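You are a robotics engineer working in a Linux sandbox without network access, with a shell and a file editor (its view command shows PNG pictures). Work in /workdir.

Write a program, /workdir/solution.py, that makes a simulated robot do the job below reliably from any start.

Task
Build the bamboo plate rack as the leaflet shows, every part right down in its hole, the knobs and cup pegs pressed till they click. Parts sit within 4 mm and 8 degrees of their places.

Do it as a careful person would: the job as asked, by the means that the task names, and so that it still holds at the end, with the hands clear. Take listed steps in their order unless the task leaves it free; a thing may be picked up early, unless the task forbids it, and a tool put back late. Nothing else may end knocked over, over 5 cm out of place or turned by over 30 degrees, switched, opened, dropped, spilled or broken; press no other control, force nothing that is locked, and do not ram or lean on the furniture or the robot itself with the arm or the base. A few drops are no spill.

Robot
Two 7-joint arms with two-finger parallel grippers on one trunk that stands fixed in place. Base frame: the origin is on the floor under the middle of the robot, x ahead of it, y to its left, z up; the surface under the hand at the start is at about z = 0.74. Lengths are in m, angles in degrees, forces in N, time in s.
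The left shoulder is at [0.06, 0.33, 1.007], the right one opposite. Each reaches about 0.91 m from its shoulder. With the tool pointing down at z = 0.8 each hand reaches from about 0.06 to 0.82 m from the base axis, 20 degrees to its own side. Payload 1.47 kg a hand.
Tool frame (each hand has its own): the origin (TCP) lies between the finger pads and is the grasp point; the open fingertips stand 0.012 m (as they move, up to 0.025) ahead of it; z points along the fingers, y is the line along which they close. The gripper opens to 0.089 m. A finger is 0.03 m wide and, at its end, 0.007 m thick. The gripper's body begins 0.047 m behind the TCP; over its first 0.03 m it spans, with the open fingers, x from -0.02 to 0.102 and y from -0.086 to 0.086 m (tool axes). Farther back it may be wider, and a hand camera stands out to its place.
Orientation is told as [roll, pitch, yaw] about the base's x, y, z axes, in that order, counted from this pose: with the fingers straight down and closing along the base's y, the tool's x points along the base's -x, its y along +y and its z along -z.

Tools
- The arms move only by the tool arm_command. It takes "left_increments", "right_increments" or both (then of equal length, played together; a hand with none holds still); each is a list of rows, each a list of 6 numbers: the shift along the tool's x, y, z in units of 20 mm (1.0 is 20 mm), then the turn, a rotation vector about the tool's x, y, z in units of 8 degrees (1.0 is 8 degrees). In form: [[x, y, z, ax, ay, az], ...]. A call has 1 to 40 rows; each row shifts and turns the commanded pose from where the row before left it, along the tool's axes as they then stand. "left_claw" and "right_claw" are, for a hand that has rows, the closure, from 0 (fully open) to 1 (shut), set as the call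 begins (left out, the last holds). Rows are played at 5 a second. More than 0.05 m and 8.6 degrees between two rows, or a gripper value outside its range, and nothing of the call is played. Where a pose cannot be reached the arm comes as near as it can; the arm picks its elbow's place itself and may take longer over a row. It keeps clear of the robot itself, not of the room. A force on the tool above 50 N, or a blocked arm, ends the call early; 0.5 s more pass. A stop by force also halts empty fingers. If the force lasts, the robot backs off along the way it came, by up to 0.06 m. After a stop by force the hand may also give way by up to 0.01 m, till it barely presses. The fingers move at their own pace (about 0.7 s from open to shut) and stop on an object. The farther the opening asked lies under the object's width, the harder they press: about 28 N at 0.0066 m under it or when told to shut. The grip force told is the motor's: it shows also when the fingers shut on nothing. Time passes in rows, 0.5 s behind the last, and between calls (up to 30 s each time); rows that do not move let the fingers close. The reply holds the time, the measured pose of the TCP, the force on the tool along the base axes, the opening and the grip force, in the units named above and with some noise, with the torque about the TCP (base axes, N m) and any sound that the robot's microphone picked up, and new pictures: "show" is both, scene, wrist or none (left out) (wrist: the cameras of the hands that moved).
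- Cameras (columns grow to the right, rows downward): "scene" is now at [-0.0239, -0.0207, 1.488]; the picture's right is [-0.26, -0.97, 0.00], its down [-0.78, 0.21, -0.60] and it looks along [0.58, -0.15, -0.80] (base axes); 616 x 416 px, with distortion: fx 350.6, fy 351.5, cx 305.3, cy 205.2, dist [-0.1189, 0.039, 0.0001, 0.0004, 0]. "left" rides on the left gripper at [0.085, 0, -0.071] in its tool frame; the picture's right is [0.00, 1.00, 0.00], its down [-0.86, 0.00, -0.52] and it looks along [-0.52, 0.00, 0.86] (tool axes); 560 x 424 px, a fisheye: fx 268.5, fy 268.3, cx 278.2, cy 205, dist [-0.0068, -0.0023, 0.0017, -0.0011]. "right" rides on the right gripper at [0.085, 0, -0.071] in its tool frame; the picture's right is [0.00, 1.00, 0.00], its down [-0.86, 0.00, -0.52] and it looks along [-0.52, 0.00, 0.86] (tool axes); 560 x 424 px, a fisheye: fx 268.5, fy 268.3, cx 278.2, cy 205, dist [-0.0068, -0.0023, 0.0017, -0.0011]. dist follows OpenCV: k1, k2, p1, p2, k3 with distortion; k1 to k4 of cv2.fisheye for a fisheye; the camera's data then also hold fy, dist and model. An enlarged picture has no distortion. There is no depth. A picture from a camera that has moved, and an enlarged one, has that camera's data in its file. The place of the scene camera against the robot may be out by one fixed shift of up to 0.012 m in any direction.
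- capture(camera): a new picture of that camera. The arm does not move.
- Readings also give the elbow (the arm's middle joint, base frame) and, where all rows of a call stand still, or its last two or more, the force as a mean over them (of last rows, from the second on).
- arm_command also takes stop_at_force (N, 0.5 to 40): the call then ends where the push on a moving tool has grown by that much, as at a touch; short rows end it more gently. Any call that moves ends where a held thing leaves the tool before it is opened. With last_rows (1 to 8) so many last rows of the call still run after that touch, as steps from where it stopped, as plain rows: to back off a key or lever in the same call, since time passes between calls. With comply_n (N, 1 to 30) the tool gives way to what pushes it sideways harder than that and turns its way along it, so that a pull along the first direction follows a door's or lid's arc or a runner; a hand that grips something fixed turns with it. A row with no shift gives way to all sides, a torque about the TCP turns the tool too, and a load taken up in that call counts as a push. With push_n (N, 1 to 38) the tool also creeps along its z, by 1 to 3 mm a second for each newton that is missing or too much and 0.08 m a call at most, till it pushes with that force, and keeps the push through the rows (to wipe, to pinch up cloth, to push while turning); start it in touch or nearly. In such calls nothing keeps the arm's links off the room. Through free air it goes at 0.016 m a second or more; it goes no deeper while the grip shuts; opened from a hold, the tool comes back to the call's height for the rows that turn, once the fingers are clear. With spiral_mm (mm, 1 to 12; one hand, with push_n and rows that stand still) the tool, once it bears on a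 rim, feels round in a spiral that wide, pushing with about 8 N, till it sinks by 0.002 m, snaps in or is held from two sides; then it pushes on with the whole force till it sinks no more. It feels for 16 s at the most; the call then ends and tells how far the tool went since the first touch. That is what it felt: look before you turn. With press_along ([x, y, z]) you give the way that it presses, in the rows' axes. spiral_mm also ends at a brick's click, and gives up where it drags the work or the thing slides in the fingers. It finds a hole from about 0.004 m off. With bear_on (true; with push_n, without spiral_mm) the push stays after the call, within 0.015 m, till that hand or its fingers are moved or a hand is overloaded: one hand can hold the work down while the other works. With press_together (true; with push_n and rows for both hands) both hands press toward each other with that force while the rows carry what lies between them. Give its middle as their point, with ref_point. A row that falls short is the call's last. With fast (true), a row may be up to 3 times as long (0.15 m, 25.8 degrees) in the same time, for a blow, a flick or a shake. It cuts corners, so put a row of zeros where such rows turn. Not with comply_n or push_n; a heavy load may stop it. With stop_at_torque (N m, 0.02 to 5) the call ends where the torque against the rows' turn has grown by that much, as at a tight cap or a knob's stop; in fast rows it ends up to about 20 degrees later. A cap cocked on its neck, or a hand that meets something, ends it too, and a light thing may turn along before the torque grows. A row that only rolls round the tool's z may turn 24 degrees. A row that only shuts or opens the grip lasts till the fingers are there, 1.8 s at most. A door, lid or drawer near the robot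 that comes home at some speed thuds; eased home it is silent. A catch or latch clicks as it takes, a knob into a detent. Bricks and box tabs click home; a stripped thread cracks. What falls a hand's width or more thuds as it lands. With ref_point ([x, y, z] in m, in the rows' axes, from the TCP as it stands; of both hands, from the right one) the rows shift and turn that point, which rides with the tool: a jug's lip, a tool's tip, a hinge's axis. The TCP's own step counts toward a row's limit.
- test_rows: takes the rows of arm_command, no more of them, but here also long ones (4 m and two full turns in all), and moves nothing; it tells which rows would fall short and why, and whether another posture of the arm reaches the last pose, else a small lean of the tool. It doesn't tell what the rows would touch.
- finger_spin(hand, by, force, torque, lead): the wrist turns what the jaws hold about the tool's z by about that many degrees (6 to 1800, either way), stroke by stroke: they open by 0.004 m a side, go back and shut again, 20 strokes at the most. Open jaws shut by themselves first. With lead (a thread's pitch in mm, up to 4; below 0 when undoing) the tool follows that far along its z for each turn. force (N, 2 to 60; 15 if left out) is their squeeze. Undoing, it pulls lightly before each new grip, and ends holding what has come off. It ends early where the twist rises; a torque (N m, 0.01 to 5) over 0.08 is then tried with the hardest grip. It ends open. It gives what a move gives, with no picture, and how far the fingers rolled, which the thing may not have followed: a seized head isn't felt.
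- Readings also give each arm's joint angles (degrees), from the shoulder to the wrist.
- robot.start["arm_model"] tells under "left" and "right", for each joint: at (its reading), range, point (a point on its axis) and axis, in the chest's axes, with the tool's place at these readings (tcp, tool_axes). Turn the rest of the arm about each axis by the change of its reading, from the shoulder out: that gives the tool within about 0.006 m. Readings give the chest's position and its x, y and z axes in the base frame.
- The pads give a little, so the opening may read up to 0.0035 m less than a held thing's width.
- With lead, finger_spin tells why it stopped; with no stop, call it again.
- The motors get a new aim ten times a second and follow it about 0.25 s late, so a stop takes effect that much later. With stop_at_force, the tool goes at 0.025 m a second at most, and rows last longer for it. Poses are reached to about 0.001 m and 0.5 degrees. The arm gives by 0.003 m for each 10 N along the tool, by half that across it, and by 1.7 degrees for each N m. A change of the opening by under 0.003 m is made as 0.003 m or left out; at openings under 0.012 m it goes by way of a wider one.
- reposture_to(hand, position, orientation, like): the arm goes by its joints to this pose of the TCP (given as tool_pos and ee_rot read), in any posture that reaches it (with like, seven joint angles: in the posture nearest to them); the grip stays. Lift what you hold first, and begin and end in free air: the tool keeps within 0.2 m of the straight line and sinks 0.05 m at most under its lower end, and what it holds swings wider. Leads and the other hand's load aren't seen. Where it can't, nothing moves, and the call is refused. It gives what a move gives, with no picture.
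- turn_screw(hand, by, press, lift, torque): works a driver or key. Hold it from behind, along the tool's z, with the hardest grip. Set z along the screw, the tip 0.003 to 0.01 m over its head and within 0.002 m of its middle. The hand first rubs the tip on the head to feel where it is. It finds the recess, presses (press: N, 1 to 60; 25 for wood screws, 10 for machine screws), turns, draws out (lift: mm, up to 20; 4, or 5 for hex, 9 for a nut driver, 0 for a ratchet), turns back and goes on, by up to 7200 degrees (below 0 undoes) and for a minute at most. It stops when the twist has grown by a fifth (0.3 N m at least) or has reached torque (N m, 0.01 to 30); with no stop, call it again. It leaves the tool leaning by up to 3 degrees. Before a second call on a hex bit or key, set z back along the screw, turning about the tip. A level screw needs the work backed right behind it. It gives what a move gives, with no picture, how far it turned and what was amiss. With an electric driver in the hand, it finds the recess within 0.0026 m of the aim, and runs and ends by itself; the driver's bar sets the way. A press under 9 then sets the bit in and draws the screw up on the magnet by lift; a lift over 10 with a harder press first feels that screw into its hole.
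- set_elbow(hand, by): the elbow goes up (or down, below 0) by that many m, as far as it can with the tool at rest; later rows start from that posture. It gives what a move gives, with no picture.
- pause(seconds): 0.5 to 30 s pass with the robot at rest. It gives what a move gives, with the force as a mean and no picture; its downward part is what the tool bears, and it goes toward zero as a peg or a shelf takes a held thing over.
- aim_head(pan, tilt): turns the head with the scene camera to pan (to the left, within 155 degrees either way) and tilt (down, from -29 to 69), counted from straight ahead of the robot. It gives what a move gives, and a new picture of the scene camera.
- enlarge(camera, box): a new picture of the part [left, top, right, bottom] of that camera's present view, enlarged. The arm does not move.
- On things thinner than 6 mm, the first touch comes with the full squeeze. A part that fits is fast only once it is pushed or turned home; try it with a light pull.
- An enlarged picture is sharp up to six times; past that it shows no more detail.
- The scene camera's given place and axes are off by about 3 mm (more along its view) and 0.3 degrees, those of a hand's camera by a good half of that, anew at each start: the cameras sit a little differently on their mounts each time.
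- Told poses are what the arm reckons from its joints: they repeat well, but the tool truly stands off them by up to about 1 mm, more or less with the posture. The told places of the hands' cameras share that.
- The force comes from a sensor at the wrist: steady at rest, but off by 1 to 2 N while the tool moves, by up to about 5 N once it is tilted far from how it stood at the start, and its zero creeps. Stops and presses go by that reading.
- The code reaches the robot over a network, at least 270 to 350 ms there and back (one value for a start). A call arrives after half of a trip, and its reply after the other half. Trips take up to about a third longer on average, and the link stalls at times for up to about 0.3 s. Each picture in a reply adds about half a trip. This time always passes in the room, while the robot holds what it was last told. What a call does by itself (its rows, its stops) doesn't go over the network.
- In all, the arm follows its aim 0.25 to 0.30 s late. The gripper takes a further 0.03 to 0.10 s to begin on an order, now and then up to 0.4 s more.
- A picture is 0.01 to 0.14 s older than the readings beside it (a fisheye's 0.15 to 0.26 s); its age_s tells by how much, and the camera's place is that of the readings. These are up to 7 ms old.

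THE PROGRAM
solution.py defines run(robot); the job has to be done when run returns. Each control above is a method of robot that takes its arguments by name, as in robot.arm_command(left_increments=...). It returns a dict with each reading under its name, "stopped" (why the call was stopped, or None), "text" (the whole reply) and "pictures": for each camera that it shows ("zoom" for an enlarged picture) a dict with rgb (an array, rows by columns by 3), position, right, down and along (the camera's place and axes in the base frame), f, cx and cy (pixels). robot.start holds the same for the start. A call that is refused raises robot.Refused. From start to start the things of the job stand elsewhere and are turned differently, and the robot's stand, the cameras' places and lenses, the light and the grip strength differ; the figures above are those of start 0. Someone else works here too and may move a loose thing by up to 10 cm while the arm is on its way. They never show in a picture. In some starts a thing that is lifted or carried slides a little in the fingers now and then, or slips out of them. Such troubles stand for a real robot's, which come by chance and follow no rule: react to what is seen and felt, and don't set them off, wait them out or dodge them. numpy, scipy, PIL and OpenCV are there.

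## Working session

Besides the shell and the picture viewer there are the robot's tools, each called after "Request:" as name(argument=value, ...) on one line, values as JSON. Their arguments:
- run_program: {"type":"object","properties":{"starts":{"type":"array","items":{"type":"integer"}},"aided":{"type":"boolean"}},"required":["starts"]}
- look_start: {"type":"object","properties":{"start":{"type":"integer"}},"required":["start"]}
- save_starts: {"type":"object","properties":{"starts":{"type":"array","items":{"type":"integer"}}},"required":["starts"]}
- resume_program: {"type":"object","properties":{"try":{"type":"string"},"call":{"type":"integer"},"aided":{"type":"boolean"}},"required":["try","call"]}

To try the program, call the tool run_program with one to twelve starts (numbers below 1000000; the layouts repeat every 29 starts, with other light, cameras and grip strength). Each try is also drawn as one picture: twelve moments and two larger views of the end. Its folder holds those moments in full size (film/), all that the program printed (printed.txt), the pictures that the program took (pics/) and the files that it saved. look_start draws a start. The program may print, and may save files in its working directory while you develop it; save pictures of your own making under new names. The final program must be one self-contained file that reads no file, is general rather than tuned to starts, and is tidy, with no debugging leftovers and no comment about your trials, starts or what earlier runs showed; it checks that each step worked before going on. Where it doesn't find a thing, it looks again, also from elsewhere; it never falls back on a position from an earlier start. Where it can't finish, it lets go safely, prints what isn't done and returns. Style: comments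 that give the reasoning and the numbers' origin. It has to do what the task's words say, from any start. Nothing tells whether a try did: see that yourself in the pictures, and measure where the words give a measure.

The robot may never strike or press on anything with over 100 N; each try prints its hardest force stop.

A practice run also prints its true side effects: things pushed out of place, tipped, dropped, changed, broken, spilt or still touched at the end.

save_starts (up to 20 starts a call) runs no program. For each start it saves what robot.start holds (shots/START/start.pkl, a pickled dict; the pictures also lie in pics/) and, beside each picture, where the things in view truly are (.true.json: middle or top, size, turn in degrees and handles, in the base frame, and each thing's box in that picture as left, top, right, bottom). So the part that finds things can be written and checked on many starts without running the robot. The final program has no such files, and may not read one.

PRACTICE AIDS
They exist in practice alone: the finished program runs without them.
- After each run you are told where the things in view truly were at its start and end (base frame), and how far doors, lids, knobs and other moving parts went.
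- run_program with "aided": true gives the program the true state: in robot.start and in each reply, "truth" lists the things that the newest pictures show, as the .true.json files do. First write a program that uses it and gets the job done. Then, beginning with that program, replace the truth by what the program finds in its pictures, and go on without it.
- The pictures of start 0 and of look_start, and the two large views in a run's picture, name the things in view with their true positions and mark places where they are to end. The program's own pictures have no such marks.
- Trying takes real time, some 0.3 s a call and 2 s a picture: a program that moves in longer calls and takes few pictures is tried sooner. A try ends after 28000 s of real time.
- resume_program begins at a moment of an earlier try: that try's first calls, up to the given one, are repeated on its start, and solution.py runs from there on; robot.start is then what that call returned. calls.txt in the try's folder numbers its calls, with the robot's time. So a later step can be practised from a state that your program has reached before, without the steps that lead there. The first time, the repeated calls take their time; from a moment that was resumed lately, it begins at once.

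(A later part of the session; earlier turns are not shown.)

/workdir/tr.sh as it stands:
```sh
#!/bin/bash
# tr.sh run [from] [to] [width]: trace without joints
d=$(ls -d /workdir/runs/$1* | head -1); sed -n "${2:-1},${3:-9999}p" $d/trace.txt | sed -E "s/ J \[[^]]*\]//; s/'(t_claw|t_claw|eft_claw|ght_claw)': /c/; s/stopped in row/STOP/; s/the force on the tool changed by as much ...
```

Request:
resume_program(try="020_start5", call=36, aided=true)

```text
start 5: the program ran to its end; ended at 226 s after 66 calls; force stops 0; side effects: none; picture: runs/022_start5/film.png
truly, at the start (base frame, m): plate rack frame middle [0.543, -0.031, 0.758], turned -85.0 degrees; plate hoop middle [0.46, 0.298, 0.791], turned -5.0 degrees; plate hoop middle [0.499, 0.295, 0.791], turned -5.0 degrees; plate hoop middle [0.539, 0.292, 0.791], turned -5.0 degrees; plate hoop middle [0.579, 0.288, 0.791], turned -5.0 degrees; plate hoop middle [0.619, 0.285, 0.791], turned -5.0 degrees; plate hoop middle [0.659, 0.281, 0.791], turned -5.0 degrees; plate hoop middle [0.699, 0.278, 0.791], turned -5.0 degrees; cup rail middle [0.387, -0.011, 0.748], turned -92.0 degrees; rack post middle [0.6, -0.255, 0.813], turned -90.0 degrees; rack post middle [0.6, -0.315, 0.813], turned -90.0 degrees; spoon pot middle [0.43, -0.424, 0.782], turned 35.0 degrees; post knob middle [0.378, -0.238, 0.751], turned 43.0 degrees; post knob middle [0.329, -0.294, 0.751], turned -38.0 degrees; cup peg middle [0.54, -0.255, 0.787], turned -90.0 degrees; cup peg middle [0.54, -0.315, 0.787], turned -90.0 degrees
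truly, at the end (base frame, m): plate rack frame middle [0.543, -0.031, 0.758], turned -85.0 degrees; plate hoop middle [0.46, 0.298, 0.791], turned -5.0 degrees; plate hoop middle [0.499, 0.295, 0.791], turned -5.0 degrees; plate hoop middle [0.539, 0.292, 0.791], turned -5.0 degrees; plate hoop middle [0.579, 0.288, 0.791], turned -5.0 degrees; plate hoop middle [0.619, 0.285, 0.791], turned -5.0 degrees; plate hoop middle [0.659, 0.281, 0.791], turned -5.0 degrees; plate hoop middle [0.699, 0.278, 0.791], turned -5.0 degrees; cup rail middle [0.387, -0.011, 0.748], turned -92.0 degrees; rack post middle [0.6, -0.255, 0.813], turned -90.0 degrees; rack post middle [0.665, -0.205, 0.749], turned -179.0 degrees; spoon pot middle [0.43, -0.424, 0.782], turned 35.0 degrees; post knob middle [0.378, -0.238, 0.751], turned 43.0 degrees; post knob middle [0.329, -0.294, 0.751], turned -38.0 degrees; cup peg middle [0.54, -0.255, 0.787], turned -90.0 degrees; cup peg middle [0.54, -0.315, 0.787], turned -90.0 degrees
Trying again: the post has slipped out of the fingers.
Trying again: no hand reaches the fallen post.
Trying again: no hand reaches the fallen post.
Trying again: no hand reaches the fallen post.
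Stopped: no hand reaches the fallen post.
Not fitted: post, post, cup rail, knob, knob, cup peg, cup peg, cup peg, cup peg, hoop, hoop, hoop, hoop, hoop, hoop, hoop, pot
fallenpost90/0.88 fallenpost91/0.86 fallenpost91/0.83 fallenpost90/0.94 fallenpost90/0.81 t=226
```

```bash
cd /workdir; ./tr.sh 022_start5 1 45 200; ls runs/022_start5 runs/022_start5/pics | head -50; python3 -c "
import cv2,glob,numpy as np
f=sorted(glob.glob('runs/022_start5/fallen_*'));s=sorted(glob.glob('runs/022_start5/pics/*scene.png'))
a=cv2.imread(f[0]);b=cv2.resize(cv2.imread(s[-1]),(1200,810));cv2.imwrite('v/a.png',np.vstack([a,b]))"
```

```text
==== step 0 post call 36
37 t=69.6 l n=0 [0.36,0.4402,1.08] [0.0,-0.1,49.9] F [0.2,-0.2,0.5] w 0.0888 0.1  
38 t=71.0 l n=3 [0.3603,0.4401,1.0801] [0.0,-0.1,49.9] F [0.2,-0.1,0.3] w 0.0888 0.0 c0.0 
39 t=77.6 r n=0 [0.5966,-0.3182,0.9177] [-0.1,-8.0,42.9] F [0.1,-0.1,0.1] w 0.0888 0.0  
40 t=79.4 r n=3 [0.5966,-0.3182,0.9178] [-0.1,-8.0,43.0] F [0.0,0.0,0.1] w 0.0357 0.0 c0.59 
41 enlarge camera: right,box: [204,105,352,253] 
    fit_041_1_sight wood [3.22 3.27 0.24 | -0.10 0.07 -0.00] sup 0.91 sw -0.01 n=242
42 t=81.0 r n=1 [0.6004,-0.3144,0.9095] [0.0,-8.0,43.0] F [0.0,0.0,0.0] w 0.0357 0.1 c0.59 
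43 t=84.5 r n=13 [0.5993,-0.3145,0.8465] [0.0,-8.0,43.0] F [-0.2,0.2,-0.1] w 0.0357 0.0 at_force: 5,c0.59 
44 t=86.4 r n=3 [0.5993,-0.3146,0.8468] [0.0,-8.0,43.0] F [0.0,0.0,0.4] w 0.0179 24.7 c1.0 
45 t=88.3 r n=5 [0.5999,-0.3149,0.8754] [0.0,-8.0,43.0] F [0.2,0.3,0.0] w 0.0179 24.5 c1.0 
46 t=90.5 r n=4 [0.5996,-0.3149,0.9889] [0.0,-7.9,43.0] F [0.1,0.0,-0.9] w 0.0179 25.3 c1.0 
47 t=92.2 r n=0 [0.6585,-0.1232,1.0036] [-0.2,-7.7,53.4] F [0.1,0.2,-0.2] w 0.0179 25.1  
48 t=94.1 r n=5 [0.6578,-0.0797,1.0034] [-0.2,-7.8,53.4] F [0.1,0.2,-0.1] w 0.0297 0.1 c0.66 heard: thud
!!!! TROUBLE the post has slipped out of the fingers
49 capture camera: scene 
50 t=96.1 r n=2 [0.6583,-0.0797,1.0626] [-0.3,-7.8,53.3] F [-0.2,0.2,0.3] w 0.0297 0.1 c0.66 
51 t=103.0 r n=0 [0.54,-0.129,1.0616] [-0.2,0.0,-7.2] F [0.0,0.1,0.1] w 0.0297 0.1  
52 t=104.7 r n=4 [0.5392,-0.129,1.0197] [-0.2,0.1,-7.2] F [0.0,0.0,0.0] w 0.0888 0.0 c0.0 
53 enlarge camera: right,box: [181,41,455,315] 
54 t=107.9 r n=0 [0.5392,-0.1293,1.0202] [0.1,-0.1,-97.2] F [0.0,-0.1,0.0] w 0.0888 0.0  
55 t=109.4 r n=3 [0.5392,-0.1293,1.0201] [0.1,-0.1,-97.2] F [-0.2,0.1,0.1] w 0.0888 0.1 c0.0 
56 enlarge camera: right,box: [199,0,499,300] 
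57 t=112.7 r n=0 [0.5394,-0.1294,1.0199] [0.1,-0.2,172.5] F [-0.1,0.2,0.1] w 0.0888 0.1  
58 t=114.2 r n=3 [0.5395,-0.1294,1.0199] [0.1,-0.2,172.6] F [-0.1,0.2,0.1] w 0.0888 0.0 c0.0 
59 enlarge camera: right,box: [88,0,388,300] 
   fallen 0 [0.6651,-0.2046,0.7498] lean 90 c[75,76,80] s0.88
   truth [(rack post,[0.665,-0.205,0.749],90)]
60 t=126.2 r n=0 [0.5691,-0.2242,1.02] [-0.1,-0.1,-18.1] F [0.1,0.1,0.2] w 0.0888 0.0  
61 t=127.6 r n=3 [0.569,-0.2243,1.0199] [-0.1,-0.1,-18.2] F [-0.1,0.1,0.1] w 0.0888 0.1 c0.0 
62 enlarge camera: right,box: [169,21,453,305] 
63 t=130.9 r n=0 [0.5691,-0.2249,1.0198] [-0.2,-0.2,-108.2] F [-0.1,0.2,-0.1] w 0.0888 0.2  
64 t=132.3 r n=3 [0.5691,-0.2249,1.0198] [-0.2,-0.2,-108.1] F [-0.1,0.2,0.1] w 0.0888 0.0 c0.0 
65 enlarge camera: right,box: [188,0,488,300] 
66 t=135.7 r n=0 [0.5694,-0.2249,1.0203] [0.1,-0.1,161.6] F [-0.1,0.2,0.0] w 0.0888 0.0  
67 t=137.1 r n=3 [0.5693,-0.2248,1.0203] [0.1,-0.1,161.7] F [-0.2,0.3,0.1] w 0.0888 0.0 c0.0 
68 enlarge camera: right,box: [98,0,398,300] 
   fallen 5 [0.6649,-0.205,0.7508] lean 91 c[76,80,80] s0.86
   truth [(rack post,[0.665,-0.205,0.749],90)]
!!!! TROUBLE no hand reaches the fallen post
69 capture camera: scene 
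70 t=150.7 r n=0 [0.5689,-0.225,1.0203] [0.3,-0.1,-18.6] F [-0.1,0.0,0.1] w 0.0888 0.1  
71 t=152.2 r n=3 [0.5689,-0.2249,1.0203] [-0.2,-0.1,-18.2] F [-0.2,0.2,0.0] w 0.0888 0.0 c0.0 
72 enlarge camera: right,box: [169,21,453,305] 
73 t=155.4 r n=0 [0.5693,-0.2245,1.0198] [0.1,-0.1,-108.2] F [-0.2,0.1,-0.1] w 0.0888 0.1  
runs/022_start5:
calls.txt
fallen_059.jpg
fallen_068.jpg
fallen_078.jpg
fallen_088.jpg
fallen_098.jpg
film
film.png
fit_041_1_sight.jpg
log.pkl
pics
printed.txt
solution.py
trace.txt

runs/022_start5/pics:
048_zoom.json
048_zoom.png
055_zoom.json
055_zoom.png
065_scene.json
065_scene.png
070_zoom.json
070_zoom.png
074_zoom.json
074_zoom.png
077_zoom.json
077_zoom.png
081_zoom.json
081_zoom.png
084_zoom.json
084_zoom.png
088_zoom.json
088_zoom.png
089_scene.json
089_scene.png
092_zoom.json
092_zoom.png
096_zoom.json
096_zoom.png
099_zoom.json
099_zoom.png
100_scene.json
100_scene.png
103_zoom.json
103_zoom.png
107_zoom.json
107_zoom.png
110_zoom.json
```

View /workdir/v/a.png

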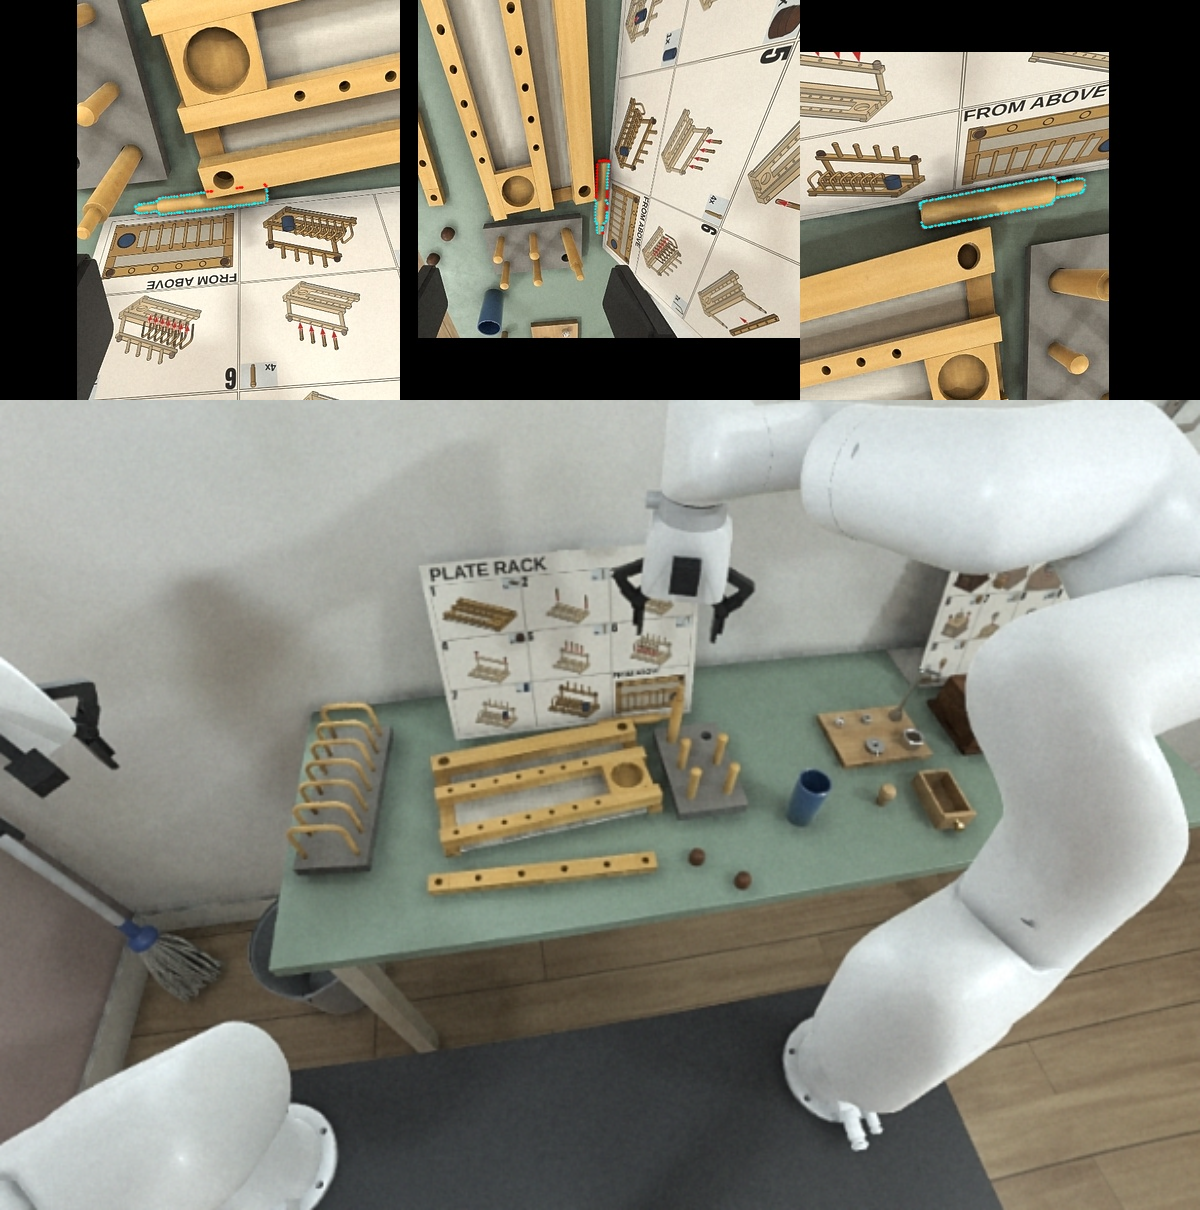

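```bash
cd /workdir && wc -l src/*.py && cat src/a_geometry.py
```

```text
  248 src/a_geometry.py
  393 src/b_vision.py
  287 src/c_hand.py
  762 src/d_job.py
 1690 total
"""Builds the bamboo plate rack: posts, cup rail, knobs, cup pegs, plate hoops and spoon pot.

The hands' cameras first find every thing roughly by its colour and shape. For each part the
program then picks the hand and the grip that clear the other things best, measures the part
in an enlarged picture and takes it. Over the seat it measures the part in the fingers and the
holes below in the same pictures, so that the camera's own errors cancel, and feels the part in.
A part counts as done when touch, a picture and, for knobs and pegs, the click all say so.
"""

import copy
from collections import namedtuple
from itertools import product

import cv2
import numpy as np
from scipy.optimize import differential_evolution, least_squares
from scipy.spatial.transform import Rotation

MM = 0.001
DEG = np.pi / 180
TABLE = 0.74                 # height of the bench, from the task's description


# ----------------------------------------------------------------------------
# Poses are 4 x 4 matrices in the base frame.
# ----------------------------------------------------------------------------

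def pose(x=0.0, y=0.0, z=0.0, yaw=0.0, pitch=0.0, roll=0.0):
    T = np.eye(4)
    T[:3, :3] = Rotation.from_euler("xyz", [roll, pitch, yaw]).as_matrix()
    T[:3, 3] = x, y, z
    return T


def twist(d):
    """The pose made of a shift d[:3] and a rotation vector d[3:]."""
    T = np.eye(4)
    T[:3, :3] = Rotation.from_rotvec(d[3:]).as_matrix()
    T[:3, 3] = d[:3]
    return T


def untwist(T):
    return np.r_[T[:3, 3], Rotation.from_matrix(T[:3, :3]).as_rotvec()]


def inv(T):
    return np.linalg.inv(T)


def apply(T, points):
    return np.asarray(points) @ T[:3, :3].T + T[:3, 3]


def moved(T, x=0.0, y=0.0, z=0.0):
    """T shifted along the base axes."""
    return pose(x, y, z) @ T


def yaw_of(T):
    return np.arctan2(T[1, 0], T[0, 0])


def lean_of(T):
    """Angle between the pose's z axis and the vertical."""
    return np.arccos(np.clip(T[2, 2], -1, 1))


def unit(v):
    return v / np.maximum(np.linalg.norm(v, axis=-1, keepdims=True), 1e-12)


def span(a, b, step):
    """Points from a to b, both included, at most `step` apart."""
    a, b = np.asarray(a, float), np.asarray(b, float)
    return np.linspace(a, b, int(np.ceil(np.linalg.norm(b - a) / step - 1e-9)) + 1)


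def ring(x, y, z, radius, count):
    a = np.arange(count) * 2 * np.pi / count
    return np.c_[x + radius * np.cos(a), y + radius * np.sin(a), np.full(count, z)]


def chain(a, b, radius):
    """Balls (x, y, z, radius) that fill a rod from a to b."""
    centres = span(a, b, max(radius, 5 * MM))
    return np.c_[centres, np.full(len(centres), radius)]


def block(low, high):
    """Small balls that fill a box with those corners, in mm."""
    steps = [span((a + 2) * MM, (b - 2) * MM, 6 * MM) for a, b in zip(low, high)]
    return np.stack(np.meshgrid(*steps, [3 * MM]), axis=-1).reshape(-1, 4)


def placed_balls(T, balls):
    return np.c_[apply(T, balls[:, :3]), balls[:, 3]]


def bottom(T, balls):
    """Height of the lowest point of the balls at pose T."""
    return (apply(T, balls[:, :3])[:, 2] - balls[:, 3]).min()


def extent(T, balls, margin):
    """Points that enclose the balls at pose T."""
    return np.vstack([apply(T, balls[:, :3]) + way * (balls[:, 3:] + margin) for way in np.r_[np.eye(3), -np.eye(3)]])


# ----------------------------------------------------------------------------
# Shapes. Each gives `balls`, which stand for it in collision checks, and
# `outline(eye)`: points of the edges seen from `eye`, with their outward
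# normals and their tangents. All sizes were measured in enlarged pictures.
# ----------------------------------------------------------------------------

class Turned:
    """A solid of revolution about z, from its profile [(z, radius), ...] in mm."""

    def __init__(self, profile, look):
        self.look = look
        self.z, self.r = np.array(profile, float).T * MM
        self.height = self.z[-1]
        corners = np.c_[np.r_[0, self.r, 0], np.r_[self.z[0], self.z, self.z[-1]]]
        steps = np.diff(corners, axis=0)
        slopes = np.arctan2(-steps[:, 0], steps[:, 1])     # elevation of each face's normal
        samples = []
        for i, slope in enumerate(slopes):
            samples += [(*p, slope) for p in span(corners[i], corners[i + 1], MM)]
            if i + 1 < len(slopes) and slopes[i + 1] > slope:   # a convex corner has a fan of normals
                samples += [(*corners[i + 1], s) for s in span(slope, slopes[i + 1], 0.25 * DEG)]
        self.samples = np.array(samples)
        z = span(self.r[1], self.height - self.r[-2], 5 * MM)
        self.balls = np.c_[0 * z, 0 * z, z, np.interp(z, self.z, self.r) + 0.5 * MM]

    def outline(self, eye):
        # The surface is seen edge-on where its normal is square to the line of sight.
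        r, z, slope = self.samples.T
        reach, bearing = np.hypot(eye[0], eye[1]) + 1e-9, np.arctan2(eye[1], eye[0])
        cosine = (r + np.tan(slope) * (z - eye[2])) / reach
        seen = np.abs(cosine) < 1
        a = bearing + np.r_[np.arccos(cosine[seen]), -np.arccos(cosine[seen])]
        r, z, slope = np.tile(self.samples[seen].T, 2)
        points = np.c_[r * np.cos(a), r * np.sin(a), z]
        normals = np.c_[np.cos(slope) * np.cos(a), np.cos(slope) * np.sin(a), np.sin(slope)]
        sight = unit(eye - points)
        probe = points[:, None] + sight[:, None] * np.linspace(-0.06, 0.06, 60)[:, None]
        solid = np.interp(probe[..., 2], self.z, self.r, left=-1, right=-1)
        free = (np.hypot(probe[..., 0], probe[..., 1]) > solid - 0.2 * MM).all(axis=1)
        return points[free], normals[free], np.cross(normals, sight)[free]


class Hoop:
    """A U of 8 mm rod in the x-z plane, feet at z = 0, legs 80 mm apart."""

    look = "wood"
    radius, half, bar, bend = 4 * MM, 40 * MM, 89 * MM, 18 * MM
    height = bar + radius

    def __init__(self):
        a = span(0, 90 * DEG, 4 * DEG)
        side = np.vstack([
            span([self.half, 0, 5 * MM], [self.half, 0, self.bar - self.bend], MM)[:-1],
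            np.c_[self.half - self.bend * (1 - np.cos(a)), 0 * a, self.bar - self.bend * (1 - np.sin(a))],
            span([self.half - self.bend, 0, self.bar], [0, 0, self.bar], MM)[1:-1]])
        self.axis = np.vstack([side, side[::-1] * [-1, 1, 1]])
        self.along = unit(np.gradient(self.axis, axis=0))
        self.balls = np.c_[self.axis[::5], np.full(len(self.axis[::5]), self.radius + 0.5 * MM)]
        self.foot = Turned([(0, 3), (1, 4), (12, 4)], "wood")

    def outline(self, eye):
        toward = eye - self.axis
        toward -= self.along * (toward * self.along).sum(axis=1, keepdims=True)
        sine = np.minimum(self.radius / np.linalg.norm(toward, axis=1, keepdims=True), 1)
        sideways = np.cross(self.along, unit(toward)) * np.sqrt(1 - sine ** 2)
        normals = [sine * unit(toward) + s * sideways for s in (1, -1)]
        points = [self.axis + self.radius * n for n in normals]
        for x in (self.half, -self.half):
            p, n, _ = self.foot.outline(eye - [x, 0, 0])
            points.append(p[p[:, 2] < 5 * MM] + [x, 0, 0])
            normals.append(n[p[:, 2] < 5 * MM])
        points, normals = np.vstack(points), np.vstack(normals)
        sight = unit(eye - points)
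        gap = np.linalg.norm(np.cross(self.axis[None, ::2] - points[:, None], sight[:, None]), axis=2)
        free = gap.min(axis=1) > self.radius - 0.3 * MM
        return points[free], normals[free], np.cross(normals, sight)[free]


class Holes:
    """The rims of round holes [(x, y, z, radius), ...] in level faces."""

    look = "hole"

    def __init__(self, holes):
        self.points = np.vstack([ring(*h, int(h[3] * 8000)) for h in holes])
        self.normals = np.vstack([ring(0, 0, 0, 1, int(h[3] * 8000)) for h in holes])

    def outline(self, eye):
        seen = self.points[:, 2] < eye[2]
        return self.points[seen], self.normals[seen], np.cross(self.normals[seen], [0, 0, 1])


POST = Turned([(0, 8), (1, 9), (109.7, 9), (110, 8.7), (110.01, 5), (132.5, 5), (134, 3.7)], "wood")
POST_SHOULDER = 110 * MM     # the rail rests here
PEG = Turned([(0, 4), (1, 5), (11, 5), (11.01, 7), (61, 7), (67, 8.5), (73, 7.5), (76, 0.3)], "wood")
KNOB = Turned([(0, 11.7), (0.3, 12), (12, 12), (12.01, 11.4), (17, 10.9), (20.5, 7.5), (22, 0.3)], "knob")
POT = Turned([(0, 24), (1, 25), (84, 25), (85, 24.5)], "pot")
HOOP = Hoop()

# The frame's origin is the middle of its top face; x points to its back bar, y to the left.
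FRAME_TOP = TABLE + 36 * MM
POST_SEATS = [(72 * MM, y * MM) for y in (150, -150)]
HOOP_SEATS = [(-30 * MM, (146 - 36 * k) * MM) for k in range(7)]
POT_SEAT = (-30 * MM, -128 * MM)
FRAME_BALLS = np.vstack(
    [chain([x * MM, -0.16, -14 * MM], [x * MM, 0.16, -14 * MM], 15 * MM) for x in (-72, 10, 72)]
    + [chain([-0.078, y * MM, -14 * MM], [0.078, y * MM, -14 * MM], 15 * MM) for y in (-155, -128, 155)])
# Its wood more exactly: three bars, two low cross bars and the pot's block.
FRAME_WOOD = np.vstack([block((a, -170, -22), (b, 170, 0)) for a, b in ((-82, -58), (-2, 22), (56, 88))]
                       + [block((-90, y, -36), (90, y + 22, -22)) for y in (-170, 148)]
                       + [block((-58, -162, -22), (-2, -94, 0))])


class Rail:
    """The cup rail, 330 x 26 x 16 mm, along y, with its underside at z = 0."""

    look, height = "wood", 16 * MM
    post_holes = [(0, y * MM, 16 * MM, 5.7 * MM) for y in (150, -150)]
    peg_holes = [(0, y * MM, 16 * MM, 5.5 * MM) for y in (93, 31, -31, -93)]
    balls = np.vstack([chain([x * MM, -0.158, 8 * MM], [x * MM, 0.158, 8 * MM], 8.5 * MM) for x in (-5, 5)])


RAIL = Rail()

# The two grey stands that the parts come in; origins in the middle, on the bench.
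HOOP_SPOTS = [pose(40 * MM * k, 0, 4 * MM, yaw=90 * DEG) for k in range(-3, 4)]
POST_SPOTS = [pose(60 * MM, y * MM, 6 * MM) for y in (30, -30)]
PEG_SPOTS = [pose(x * MM, y * MM, 9 * MM) for x in (-60, 0) for y in (30, -30)]
STAND_TOP = 20 * MM
PEG_STAND_BALLS = np.vstack([chain([-0.08, y, 0.012], [0.08, y, 0.012], 0.013) for y in span(-0.04, 0.04, 0.02)])
HOOP_STAND_BALLS = np.vstack([chain([-0.13, y, 0.008], [0.13, y, 0.008], 0.013) for y in span(-0.045, 0.045, 0.02)])

# The leaflet stands on the bench, 0.41 m wide and 0.32 m high, and leans back; origin: the middle
# of its foot. Its balls begin 3 mm before it and end 10 mm beside it, as it is found less exactly.
LEAFLET_LEAN = 14 * DEG
LEAFLET_BALLS = placed_balls(pose(pitch=LEAFLET_LEAN), np.array(
    [[0.017, y, z, 0.02] for y in span(-0.195, 0.195, 0.02) for z in span(0.02, 0.31, 0.02)]))
# Its base plate is 0.11 m deep, and the wall may begin right behind that.
WALL_BALLS = np.array([[0.11 + 0.1, y, z, 0.1] for y in span(-0.7, 0.6, 0.06) for z in span(0.03, 0.63, 0.06)])
```

```bash
cd /workdir && cat src/b_vision.py
```

```text
# ----------------------------------------------------------------------------
# Seeing
# ----------------------------------------------------------------------------

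class View:
    """One picture and the pose of its camera (axes: right, down, along)."""

    def __init__(self, picture, correction=None):
        self.picture = picture
        self.told = np.eye(4)
        self.told[:3] = np.array([picture[k] for k in ("right", "down", "along", "position")]).T
        self.camera = self.told if correction is None else self.told @ correction
        self.rgb = np.asarray(picture["rgb"], np.float32)
        self.cache = {}
        self.hidden = None                # if set: hidden(eye, points) tells which can't be seen

    def as_from(self, other, hidden):
        """This picture as if taken from the other's place: right for what the hand holds."""
        view = copy.copy(self)
        view.told, view.camera, view.hidden = other.told, other.camera, hidden
        return view

    def project(self, points, camera=None):
        """Pixel (column, row) of points in the base frame."""
        return to_pixels(self.picture, apply(inv(self.camera if camera is None else camera), points))

    def inside(self, pixels, border=3):
        rows, columns = self.rgb.shape[:2]
        return ((pixels > border) & (pixels < [columns - 1 - border, rows - 1 - border])).all(axis=-1)

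    def shows(self, pixels):
        """Whether the room is seen there: in a hand's camera the gripper fills the picture's
        lower part, and the corners beyond 63 degrees are black."""
        if self.picture.get("model") != "fisheye":
            return self.inside(pixels, 0)
        u, v = pixels[..., 0] - self.picture["cx"], pixels[..., 1] - self.picture["cy"]
        fingers = (v > 35) & (np.abs(u) > 85) & (np.abs(u) < 100 + v)
        return self.inside(pixels, 0) & (np.hypot(u, v) < 285) & (v < 160) & ~fingers

    def pixel_size(self, point):
        """What one pixel spans at that point, in m."""
        return abs(apply(inv(self.camera), point)[2]) / self.picture["f"]

    def smooth(self, sigma):
        sigma = round(sigma * 2) / 2
        if sigma not in self.cache:
            self.cache[sigma] = cv2.GaussianBlur(self.rgb, (0, 0), sigma)
        return self.cache[sigma]

    def colours(self):
        """Maps from 0 to 1 of how much each pixel looks like each material.

        Light and colour cast vary, so colours are judged against the green bench.
        """
        if "colours" not in self.cache:
            red, green, blue = np.log(self.smooth(0.5) + 8).transpose(2, 0, 1)
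            greenness = np.where(green > np.log(45), 2 * green - red - blue - 2 * np.abs(red - blue), -9)
            bench = greenness >= np.percentile(greenness, 92)
            warm = red - blue - np.median((red - blue)[bench])
            bright = green - np.median(green[bench])
            reddish = red - green - np.median((red - green)[bench])

            def ramp(value, low, high):
                return np.clip((value - low) / (high - low), 0, 1).astype(np.float32)

            self.cache["colours"] = {
                "wood": ramp(warm, 0.15, 0.55) * ramp(bright, -1.0, -0.6),
                "knob": ramp(reddish, 0.2, 0.45) * ramp(bright, -0.35, -0.7),
                "pot": ramp(warm, -0.15, -0.45),
                "paper": ramp(reddish, 0.08, 0.18) * ramp(warm, 0.55, 0.35) * ramp(bright, -0.6, -0.3),
                "clutter": np.maximum(ramp(reddish, 0.08, 0.2), ramp(warm, -0.15, -0.3))}
        return self.cache["colours"]


def to_pixels(lens, p):
    """OpenCV's pinhole, radial or fisheye projection of points in the camera's axes."""
    if lens.get("model") == "fisheye":
        off = np.hypot(p[..., 0], p[..., 1])
        angle = np.arctan2(off, p[..., 2])
        bent = angle * np.polyval([*lens["dist"][::-1], 1], angle ** 2)
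        flat = p[..., :2] * (bent / np.maximum(off, 1e-9))[..., None]
    else:
        flat = p[..., :2] / np.maximum(p[..., 2:], 1e-3)
        if "dist" in lens:
            r2 = np.minimum((flat ** 2).sum(axis=-1, keepdims=True), 3)
            flat = flat * (1 + lens["dist"][0] * r2 + lens["dist"][1] * r2 ** 2)
    return flat * [lens["f"], lens.get("fy", lens["f"])] + [lens["cx"], lens["cy"]]


def sample(image, pixels):
    """The image at an array of pixels of shape (rows, columns, 2); 0 outside."""
    return cv2.remap(image, pixels.astype(np.float32), None, cv2.INTER_LINEAR)


def search(views, groups, region, yaws, taken=()):
    """Coarse search for a level pose at which each of the groups (colour, points, weight)
    shows its colour, or doesn't if its weight is below 0.

    The points' z is their true height. Places within 20 mm of the poses `taken` are left out.
    Returns (score, pose); a score of 1 is a perfect match.
    """
    cell = 2 * MM
    points = np.vstack([g for _, g, _ in groups])
    weights = np.concatenate([np.full(len(g), w / len(g), np.float32) for _, g, w in groups])
    keys = [(colour, round(z / (2 * cell)) * 2 * cell) for colour, g, _ in groups for z in g[:, 2]]
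    pad = int(np.hypot(points[:, 0], points[:, 1]).max() / cell) + 2
    (x0, x1), (y0, y1) = region
    nx, ny = int((x1 - x0) / cell) + 1, int((y1 - y0) / cell) + 1
    X, Y = np.meshgrid(x0 + cell * np.arange(-pad, nx + pad), y0 + cell * np.arange(-pad, ny + pad), indexing="ij")
    layers = {}                           # the pictures laid onto each level, averaged
    for colour, z in set(keys):
        pixels = [v.project(np.stack([X, Y, np.full_like(X, z)], axis=-1)) for v in views]
        seen = [v.shows(p) for v, p in zip(views, pixels)]
        total = sum(sample(v.colours()[colour], p) * s for v, p, s in zip(views, pixels, seen))
        layers[colour, z] = (total / np.maximum(sum(seen), 1)).astype(np.float32)
    best, best_yaw = np.full((nx, ny), -9, np.float32), np.zeros((nx, ny))
    for yaw in yaws:
        cells = np.round(apply(pose(yaw=yaw), points)[:, :2] / cell).astype(int) + pad
        score = np.zeros((nx, ny), np.float32)
        for (i, j), key, weight in zip(cells, keys, weights):
            score += weight * layers[key][i:i + nx, j:j + ny]
        best_yaw[score > best] = yaw
        best = np.maximum(best, score)
    best = cv2.GaussianBlur(best, (0, 0), 0.7)
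    for T in taken:
        best[np.hypot(X - T[0, 3], Y - T[1, 3])[pad:-pad, pad:-pad] < 20 * MM] = -9
    i, j = np.unravel_index(best.argmax(), best.shape)
    return float(best[i, j]), pose(x0 + i * cell, y0 + j * cell, TABLE, best_yaw[i, j])


def edge_strength(look, outer, inner, level):
    """How strongly the step from colour `inner` to `outer`, as a share of the colour `level`
    round there, speaks for the thing's edge."""
    step = (outer - inner) / (level + 25)
    light, cool = (step[..., 0] + step[..., 1]) / 2, step[..., 2] - step[..., 0]
    if look == "hole":                    # the face round a hole is lighter than its wall
        return np.maximum(light, 0)
    if look == "knob":                    # knobs are darker and redder than all but the fingers
        return np.maximum(step[..., 1], 0) + 0.5 * np.maximum(cool, 0)
    if look == "pot":
        return np.maximum(-cool, 0) + 0.5 * np.abs(light)
    return np.maximum(cool, 0) + 0.5 * np.abs(light)


def edge_score(look, image, pixels, step):
    """Edge strength from 0 to 1. It levels off, so that a faint edge all round (wood before
    wood, about 0.08) beats a strong one on a short stretch."""
    outer, inner = sample(image, pixels + step), sample(image, pixels - step)
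    strength = edge_strength(look, outer, inner, (outer + inner) / 2)
    return strength / (strength + 0.08)


class Fit:
    """Fits a shape's outline to the edges in some views.

    The pose may change from `guess` along and about the axes of the pose `axes`, by about
    `sigma` (three shifts, three turns). `scan` {index: half range} names those of the six
    that are first tried out in a grid.
    Results: `pose`; `support`, the share of the outline that has an edge under it; `matches`,
    the edge points for the camera calibration.
    """

    def __init__(self, views, shape, guess, sigma, scan=None, axes=None):
        self.views, self.shape, self.guess = views, shape, guess
        self.axes = pose(*guess[:3, 3]) if axes is None else axes
        self.sigma = np.maximum(np.array(sigma, float), 1e-6)
        self.change = np.zeros(6)
        self.support, self.swell, self.matches = 0.0, 0.0, []
        if scan:
            self.scan(scan)
        for reach in (1.6 * MM, 1.0 * MM, 0.6 * MM, 0.6 * MM):
            self.refine(reach)
        self.pose = self.posed(self.change)

    def posed(self, change):
        return self.axes @ twist(change) @ inv(self.axes) @ self.guess

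    def outline(self, view):
        """The outline as it now lies in a view: points, pixels, normals in the picture, and
        how far the pixels move for a change of each of the six."""
        T, eye = self.posed(self.change), view.camera[:3, 3]
        points, normals, tangents = self.shape.outline(apply(inv(T), eye))
        pixels = view.project(apply(T, points))
        keep = view.inside(pixels, 6)
        if view.hidden is not None:
            keep &= ~view.hidden(eye, apply(T, points))
        _, first = np.unique(np.round(pixels[keep] / 3), axis=0, return_index=True)
        points, normals, tangents, pixels = (a[keep][first] for a in (points, normals, tangents, pixels))
        along = unit(view.project(apply(T, points + 1e-4 * tangents)) - pixels)
        across = along[:, ::-1] * [1, -1]
        outward = view.project(apply(T, points + 1e-4 * normals)) - pixels
        across *= np.sign((across * outward).sum(axis=1, keepdims=True))
        motion = np.stack([view.project(apply(self.posed(self.change + d), points)) - pixels
                           for d in 1e-4 * np.eye(6)], axis=-1) / 1e-4
        return points, pixels, across, motion

    def scan(self, ranges):
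        outlines = [(v, self.outline(v)) for v in self.views]
        outlines = [(v, o) for v, o in outlines if len(o[0])]
        if not outlines:
            return
        # Steps that move the outline by about 0.8 mm, over a picture blurred to match.
        blur = max(1.0, 0.5 * MM / outlines[0][0].pixel_size(self.guess[:3, 3]))
        motion = np.vstack([o[3] for _, o in outlines])
        pace = np.sqrt((motion ** 2).sum(axis=1).mean(axis=0)) + 1e-9
        counts = {k: min(int(np.ceil(r * pace[k] / (1.6 * blur))), 20) for k, r in ranges.items()}
        grid = np.meshgrid(*[np.linspace(-ranges[k], ranges[k], 2 * counts[k] + 1) if k in ranges else [0.0]
                             for k in range(6)])
        trials = np.stack([g.ravel() for g in grid], axis=1)
        score = np.zeros(len(trials))
        for view, (_, pixels, across, motion) in outlines:
            some = slice(None, None, max(1, len(pixels) // 150))
            for k in range(0, len(trials), 4000):
                at = pixels[some] + np.einsum("pij,tj->tpi", motion[some], trials[k:k + 4000])
                edges = edge_score(self.shape.look, view.smooth(blur), at, blur * across[some])
                score[k:k + 4000] += (edges * view.inside(at, 2 * blur)).mean(axis=1)
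        self.change = trials[score.argmax()]

    def contrast(self, view):
        """From 0 to 1, how sharp the picture's edges are right under the fitted outline."""
        _, pixels, across, _ = self.outline(view)
        if not len(pixels):
            return 0.0
        size = view.pixel_size(self.pose[:3, 3])
        blur, at = max(1.0, 0.2 * MM / size), (pixels + across * self.swell / size)[None]
        return edge_score(self.shape.look, view.smooth(blur), at, blur * across).mean()

    def refine(self, reach):
        rows, offsets, weights, edges = [], [], [], []
        for view in self.views:
            points, pixels, across, motion = self.outline(view)
            if not len(points):
                continue
            size = view.pixel_size(apply(self.posed(self.change), points.mean(axis=0)))
            width = max(reach / size, 2.0)
            steps = np.arange(-np.ceil(width) - 1.5, np.ceil(width) + 1.6, 0.5)
            colours = sample(view.smooth(1.0), pixels[:, None] + steps[:, None] * across[:, None])
            strength = edge_strength(self.shape.look, colours[:, 4:], colours[:, :-4], colours.mean(axis=1)[:, None])
            steps = steps[2:-2]
            # Of the peaks along each normal take the best, preferring near ones.
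            peak = (strength[:, 1:-1] >= strength[:, :-2]) & (strength[:, 1:-1] > strength[:, 2:])
            merit = peak * strength[:, 1:-1] / (strength[:, 1:-1] + 0.1) * np.exp(-0.5 * (steps[1:-1] / width) ** 2)
            k, n = merit.argmax(axis=1) + 1, np.arange(len(points))
            a, b, c = strength[n, k - 1], strength[n, k], strength[n, k + 1]
            offset = steps[k] + 0.25 * (a - c) / np.minimum(a - 2 * b + c, -1e-9)
            found = (merit.max(axis=1) > 0) & (b > 0.03)
            offset *= found
            # An edge is good to about 0.1 mm (round parts have facets), or a third of a pixel.
            # A seventh unknown swells the whole outline, for blur and for errors in the sizes.
            noise = max(0.1 * MM / size, 0.3)
            rows.append(np.c_[np.einsum("pi,pij->pj", across, motion), np.full(len(points), 1 / size)] / noise)
            offsets.append(offset / noise)
            weights.append(found * b / (b + 0.1))
            edges.append((view, points, pixels + offset[:, None] * across, across))
        if not rows:
            return
        rows, offsets, weights = np.vstack(rows), np.concatenate(offsets), np.concatenate(weights)
        stiffness, step = np.r_[self.sigma, 0.2 * MM] ** -2, np.zeros(7)
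        for width in np.array([1.4, 1.0, 0.7, 0.5, 0.35]) * reach / (0.1 * MM):
            # Neighbouring points err alike, so four of them count as one.
            w = weights / 4 / (1 + ((offsets - rows @ step) / width) ** 2) ** 2
            normal = rows.T @ (rows * w[:, None]) + np.diag(stiffness)
            step = np.linalg.solve(normal, rows.T @ (w * offsets) - np.r_[self.change, 0] * stiffness)
        self.change, self.swell = self.change + step[:6], step[6]
        close = (weights > 0) & (np.abs(offsets - rows @ step) < 3)
        self.support = float(close.mean())
        parts = np.split(close, np.cumsum([len(e[1]) for e in edges])[:-1])
        self.matches = [(e[0], *(a[good] for a in e[1:])) for e, good in zip(edges, parts)]


def frame_holes(posts=(0, 1), hoops=range(7)):
    """The frame's holes for those posts and hoops."""
    holes = [(*POST_SEATS[k], 0, 9.5 * MM) for k in posts]
    return holes + [(HOOP_SEATS[k][0] + s * HOOP.half, HOOP_SEATS[k][1], 0, 4.5 * MM) for k in hoops for s in (-1, 1)]


def find_frame(views, region):
    """Its three bars are wood; the gaps between them, its holes and its surroundings are not."""
    def line(x, y0, y1):
        return span([x * MM, y0 * MM, FRAME_TOP], [x * MM, y1 * MM, FRAME_TOP], 18 * MM)

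    bars = np.vstack([line(x, -160, 164) for x in (-78, -62, 2, 18, 62, 82)])
    gaps = np.vstack([line(x, -75, 125) for x in (-48, -20, 29, 40)])
    ends = np.array([[x * MM, y * MM, FRAME_TOP] for x in (-70, 10, 72) for y in (-182, 182)])
    holes = np.array(frame_holes())[:, :3] + [0, 0, FRAME_TOP]
    groups = [("wood", bars, 1)] + [("wood", g, -1 / 3) for g in (gaps, ends, holes)]
    score, T = search(views, groups, region, span(-45 * DEG, 45 * DEG, 1.5 * DEG))
    return score, moved(T, z=FRAME_TOP - TABLE)


def find_rail(views, region):
    top = TABLE + RAIL.height
    face = np.vstack([span([x * MM, -0.16, top], [x * MM, 0.16, top], 20 * MM) for x in (-9, 9)])
    flanks = np.vstack([span([x * MM, -0.16, top], [x * MM, 0.16, top], 20 * MM) for x in (-24, 24)])
    ends = np.array([[0, y, top] for y in (-0.177, 0.177)])
    holes = np.array(RAIL.post_holes + RAIL.peg_holes)[:, :3] + [0, 0, TABLE]
    groups = [("wood", face, 1)] + [("wood", g, -1 / 3) for g in (flanks, ends, holes)]
    return search(views, groups, region, span(-90 * DEG, 90 * DEG, 1.5 * DEG))


def find_stand(views, region, items):
    """Finds a stand by the parts [(shape, spot), ...] that are in it."""
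    inside, outside = [], []
    for shape, spot in items:
        axis = apply(moved(spot, z=TABLE), shape.balls[::3, :3])
        axis = axis[axis[:, 2] > TABLE + STAND_TOP + 5 * MM]
        inside.append(axis)
        gap = shape.balls[:, 3].max() + 7 * MM
        outside += [axis[::2] + d for d in ([gap, 0, 0], [-gap, 0, 0], [0, gap, 0], [0, -gap, 0])]
    groups = [("wood", np.vstack(inside), 1), ("wood", np.vstack(outside), -1)]
    return search(views, groups, region, span(-40 * DEG, 40 * DEG, 2 * DEG))


def find_knob(views, region, taken):
    """A dark red spot of a knob's size with bare bench round it."""
    z = TABLE + KNOB.height / 2
    inside = np.vstack([ring(0, 0, z, r * MM, n) for r, n in ((3, 4), (8, 10))])
    outside = ring(0, 0, z, 20 * MM, 16)
    groups = [("knob", inside, 1), ("knob", outside, -0.5), ("clutter", outside, -0.5)]
    return search(views, groups, region, [0], taken)


def find_pot(views, region):
    """Goes by the upper half: the glossy lower half mirrors the bench."""
    top = TABLE + POT.height
    inside = np.vstack([ring(0, 0, z, 21 * MM, 12) for z in (top, top - 25 * MM)])
    return search(views, [("pot", inside, 1), ("pot", ring(0, 0, top, 31 * MM, 24), -1)], region, [0])


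def find_leaflet(views, region):
    """The sheet's lowest strip is white, with green bench before it and beside it."""
    def line(x, z, y0, y1):
        return span([x + z * np.tan(LEAFLET_LEAN), y0, TABLE + z], [x + z * np.tan(LEAFLET_LEAN), y1, TABLE + z], 0.02)

    sheet = np.vstack([line(0, z, -0.2, 0.2) for z in (5 * MM, 12 * MM)])
    ends = np.vstack([line(0, z, y, y + 0.015) for z in (10 * MM, 25 * MM) for y in (-0.23, 0.215)])
    groups = [("paper", sheet, 1), ("paper", line(-6 * MM, 0, -0.2, 0.2), -1), ("paper", ends, -0.5)]
    return search(views, groups, region, span(-6 * DEG, 6 * DEG, 1.5 * DEG))


def mark_strays(view, colour, known):
    """Gives the view a map "stray": that colour, where none of the known balls accounts for it."""
    stray = view.colours()[colour].copy()
    depths = apply(inv(view.camera), known[:, :3])[:, 2]
    known, depths = known[depths > 0.05], depths[depths > 0.05]
    for pixel, radius in zip(view.project(known[:, :3]), (known[:, 3] + 2 * MM) * view.picture["f"] / depths):
        cv2.circle(stray, pixel.round().astype(int).tolist(), int(radius + 1), 0, -1)
    view.colours()["stray"] = stray


def stray_groups(shape, T):
    """Groups for `search` of a part at pose T. Wood before known wood counts a third, so the
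    score is 0.33 on any known wood and 1 for a part that lies clear of it."""
    balls, ways = placed_balls(T, shape.balls)[:, None], ring(0, 0, 0, 1, 8)
    inside = (balls[..., :3] + 0.6 * balls[..., 3:] * ways).reshape(-1, 3)
    outside = (balls[..., :3] + (balls[..., 3:] + 5 * MM) * ways).reshape(-1, 3)
    outside = outside[(np.linalg.norm(outside[:, :2] - balls[..., :2], axis=2) > balls[..., 3] + 3 * MM).all(axis=0)]
    inside, outside = [np.random.default_rng(0).permutation(points)[:70] for points in (inside, outside)]
    return [("stray", inside, 2 / 3), (shape.look, inside, 1 / 3), ("stray", outside, -2 / 3)]


def find_stray(views, shape, region, sectors):
    """(score, pose), best first, of a part that stands or lies level on the bench, on a stand or
    on the frame; one for each of those and for each sector of turns."""
    found = []
    for floor in (TABLE, TABLE + STAND_TOP, FRAME_TOP):
        for lean in (0, 90 * DEG):
            T = pose(pitch=lean) @ pose(z=-shape.height / 2, yaw=90 * DEG * (shape is HOOP))
            T = moved(T, z=floor - bottom(T, shape.balls))
            all_round = lean or not isinstance(shape, Turned)
            for yaws in np.split(np.arange(0, 360, 5) * DEG, sectors) if all_round else [[0]]:
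                score, place = search(views, stray_groups(shape, T), region, yaws)
                found.append((score, moved(place, z=-TABLE) @ T))
    return sorted(found, key=lambda option: -option[0])


def tip_stray(views, shape, T):
    """The pose near T, tipped by up to 40 degrees, at which the colours match best."""
    groups, middle = stray_groups(shape, T), apply(T, [0, 0, shape.height / 2])

    def mismatch(changes):
        turns, total = Rotation.from_rotvec(changes[3:].T).as_matrix(), 0
        for colour, points, weight in groups:
            at = np.einsum("sij,pj->spi", turns, points - middle) + (middle + changes[:3].T)[:, None]
            total -= weight * sum(sample(v.colours()[colour], v.project(at)).mean(axis=1) for v in views)
        return total

    reach = np.array([15 * MM, 15 * MM, 25 * MM, 40 * DEG, 40 * DEG, 15 * DEG])
    change = differential_evolution(mismatch, np.c_[-reach, reach], x0=np.zeros(6), maxiter=60, seed=0,
                                    polish=False, vectorized=True, updating="deferred").x
    return pose(*middle) @ twist(change) @ pose(*-middle) @ T
```

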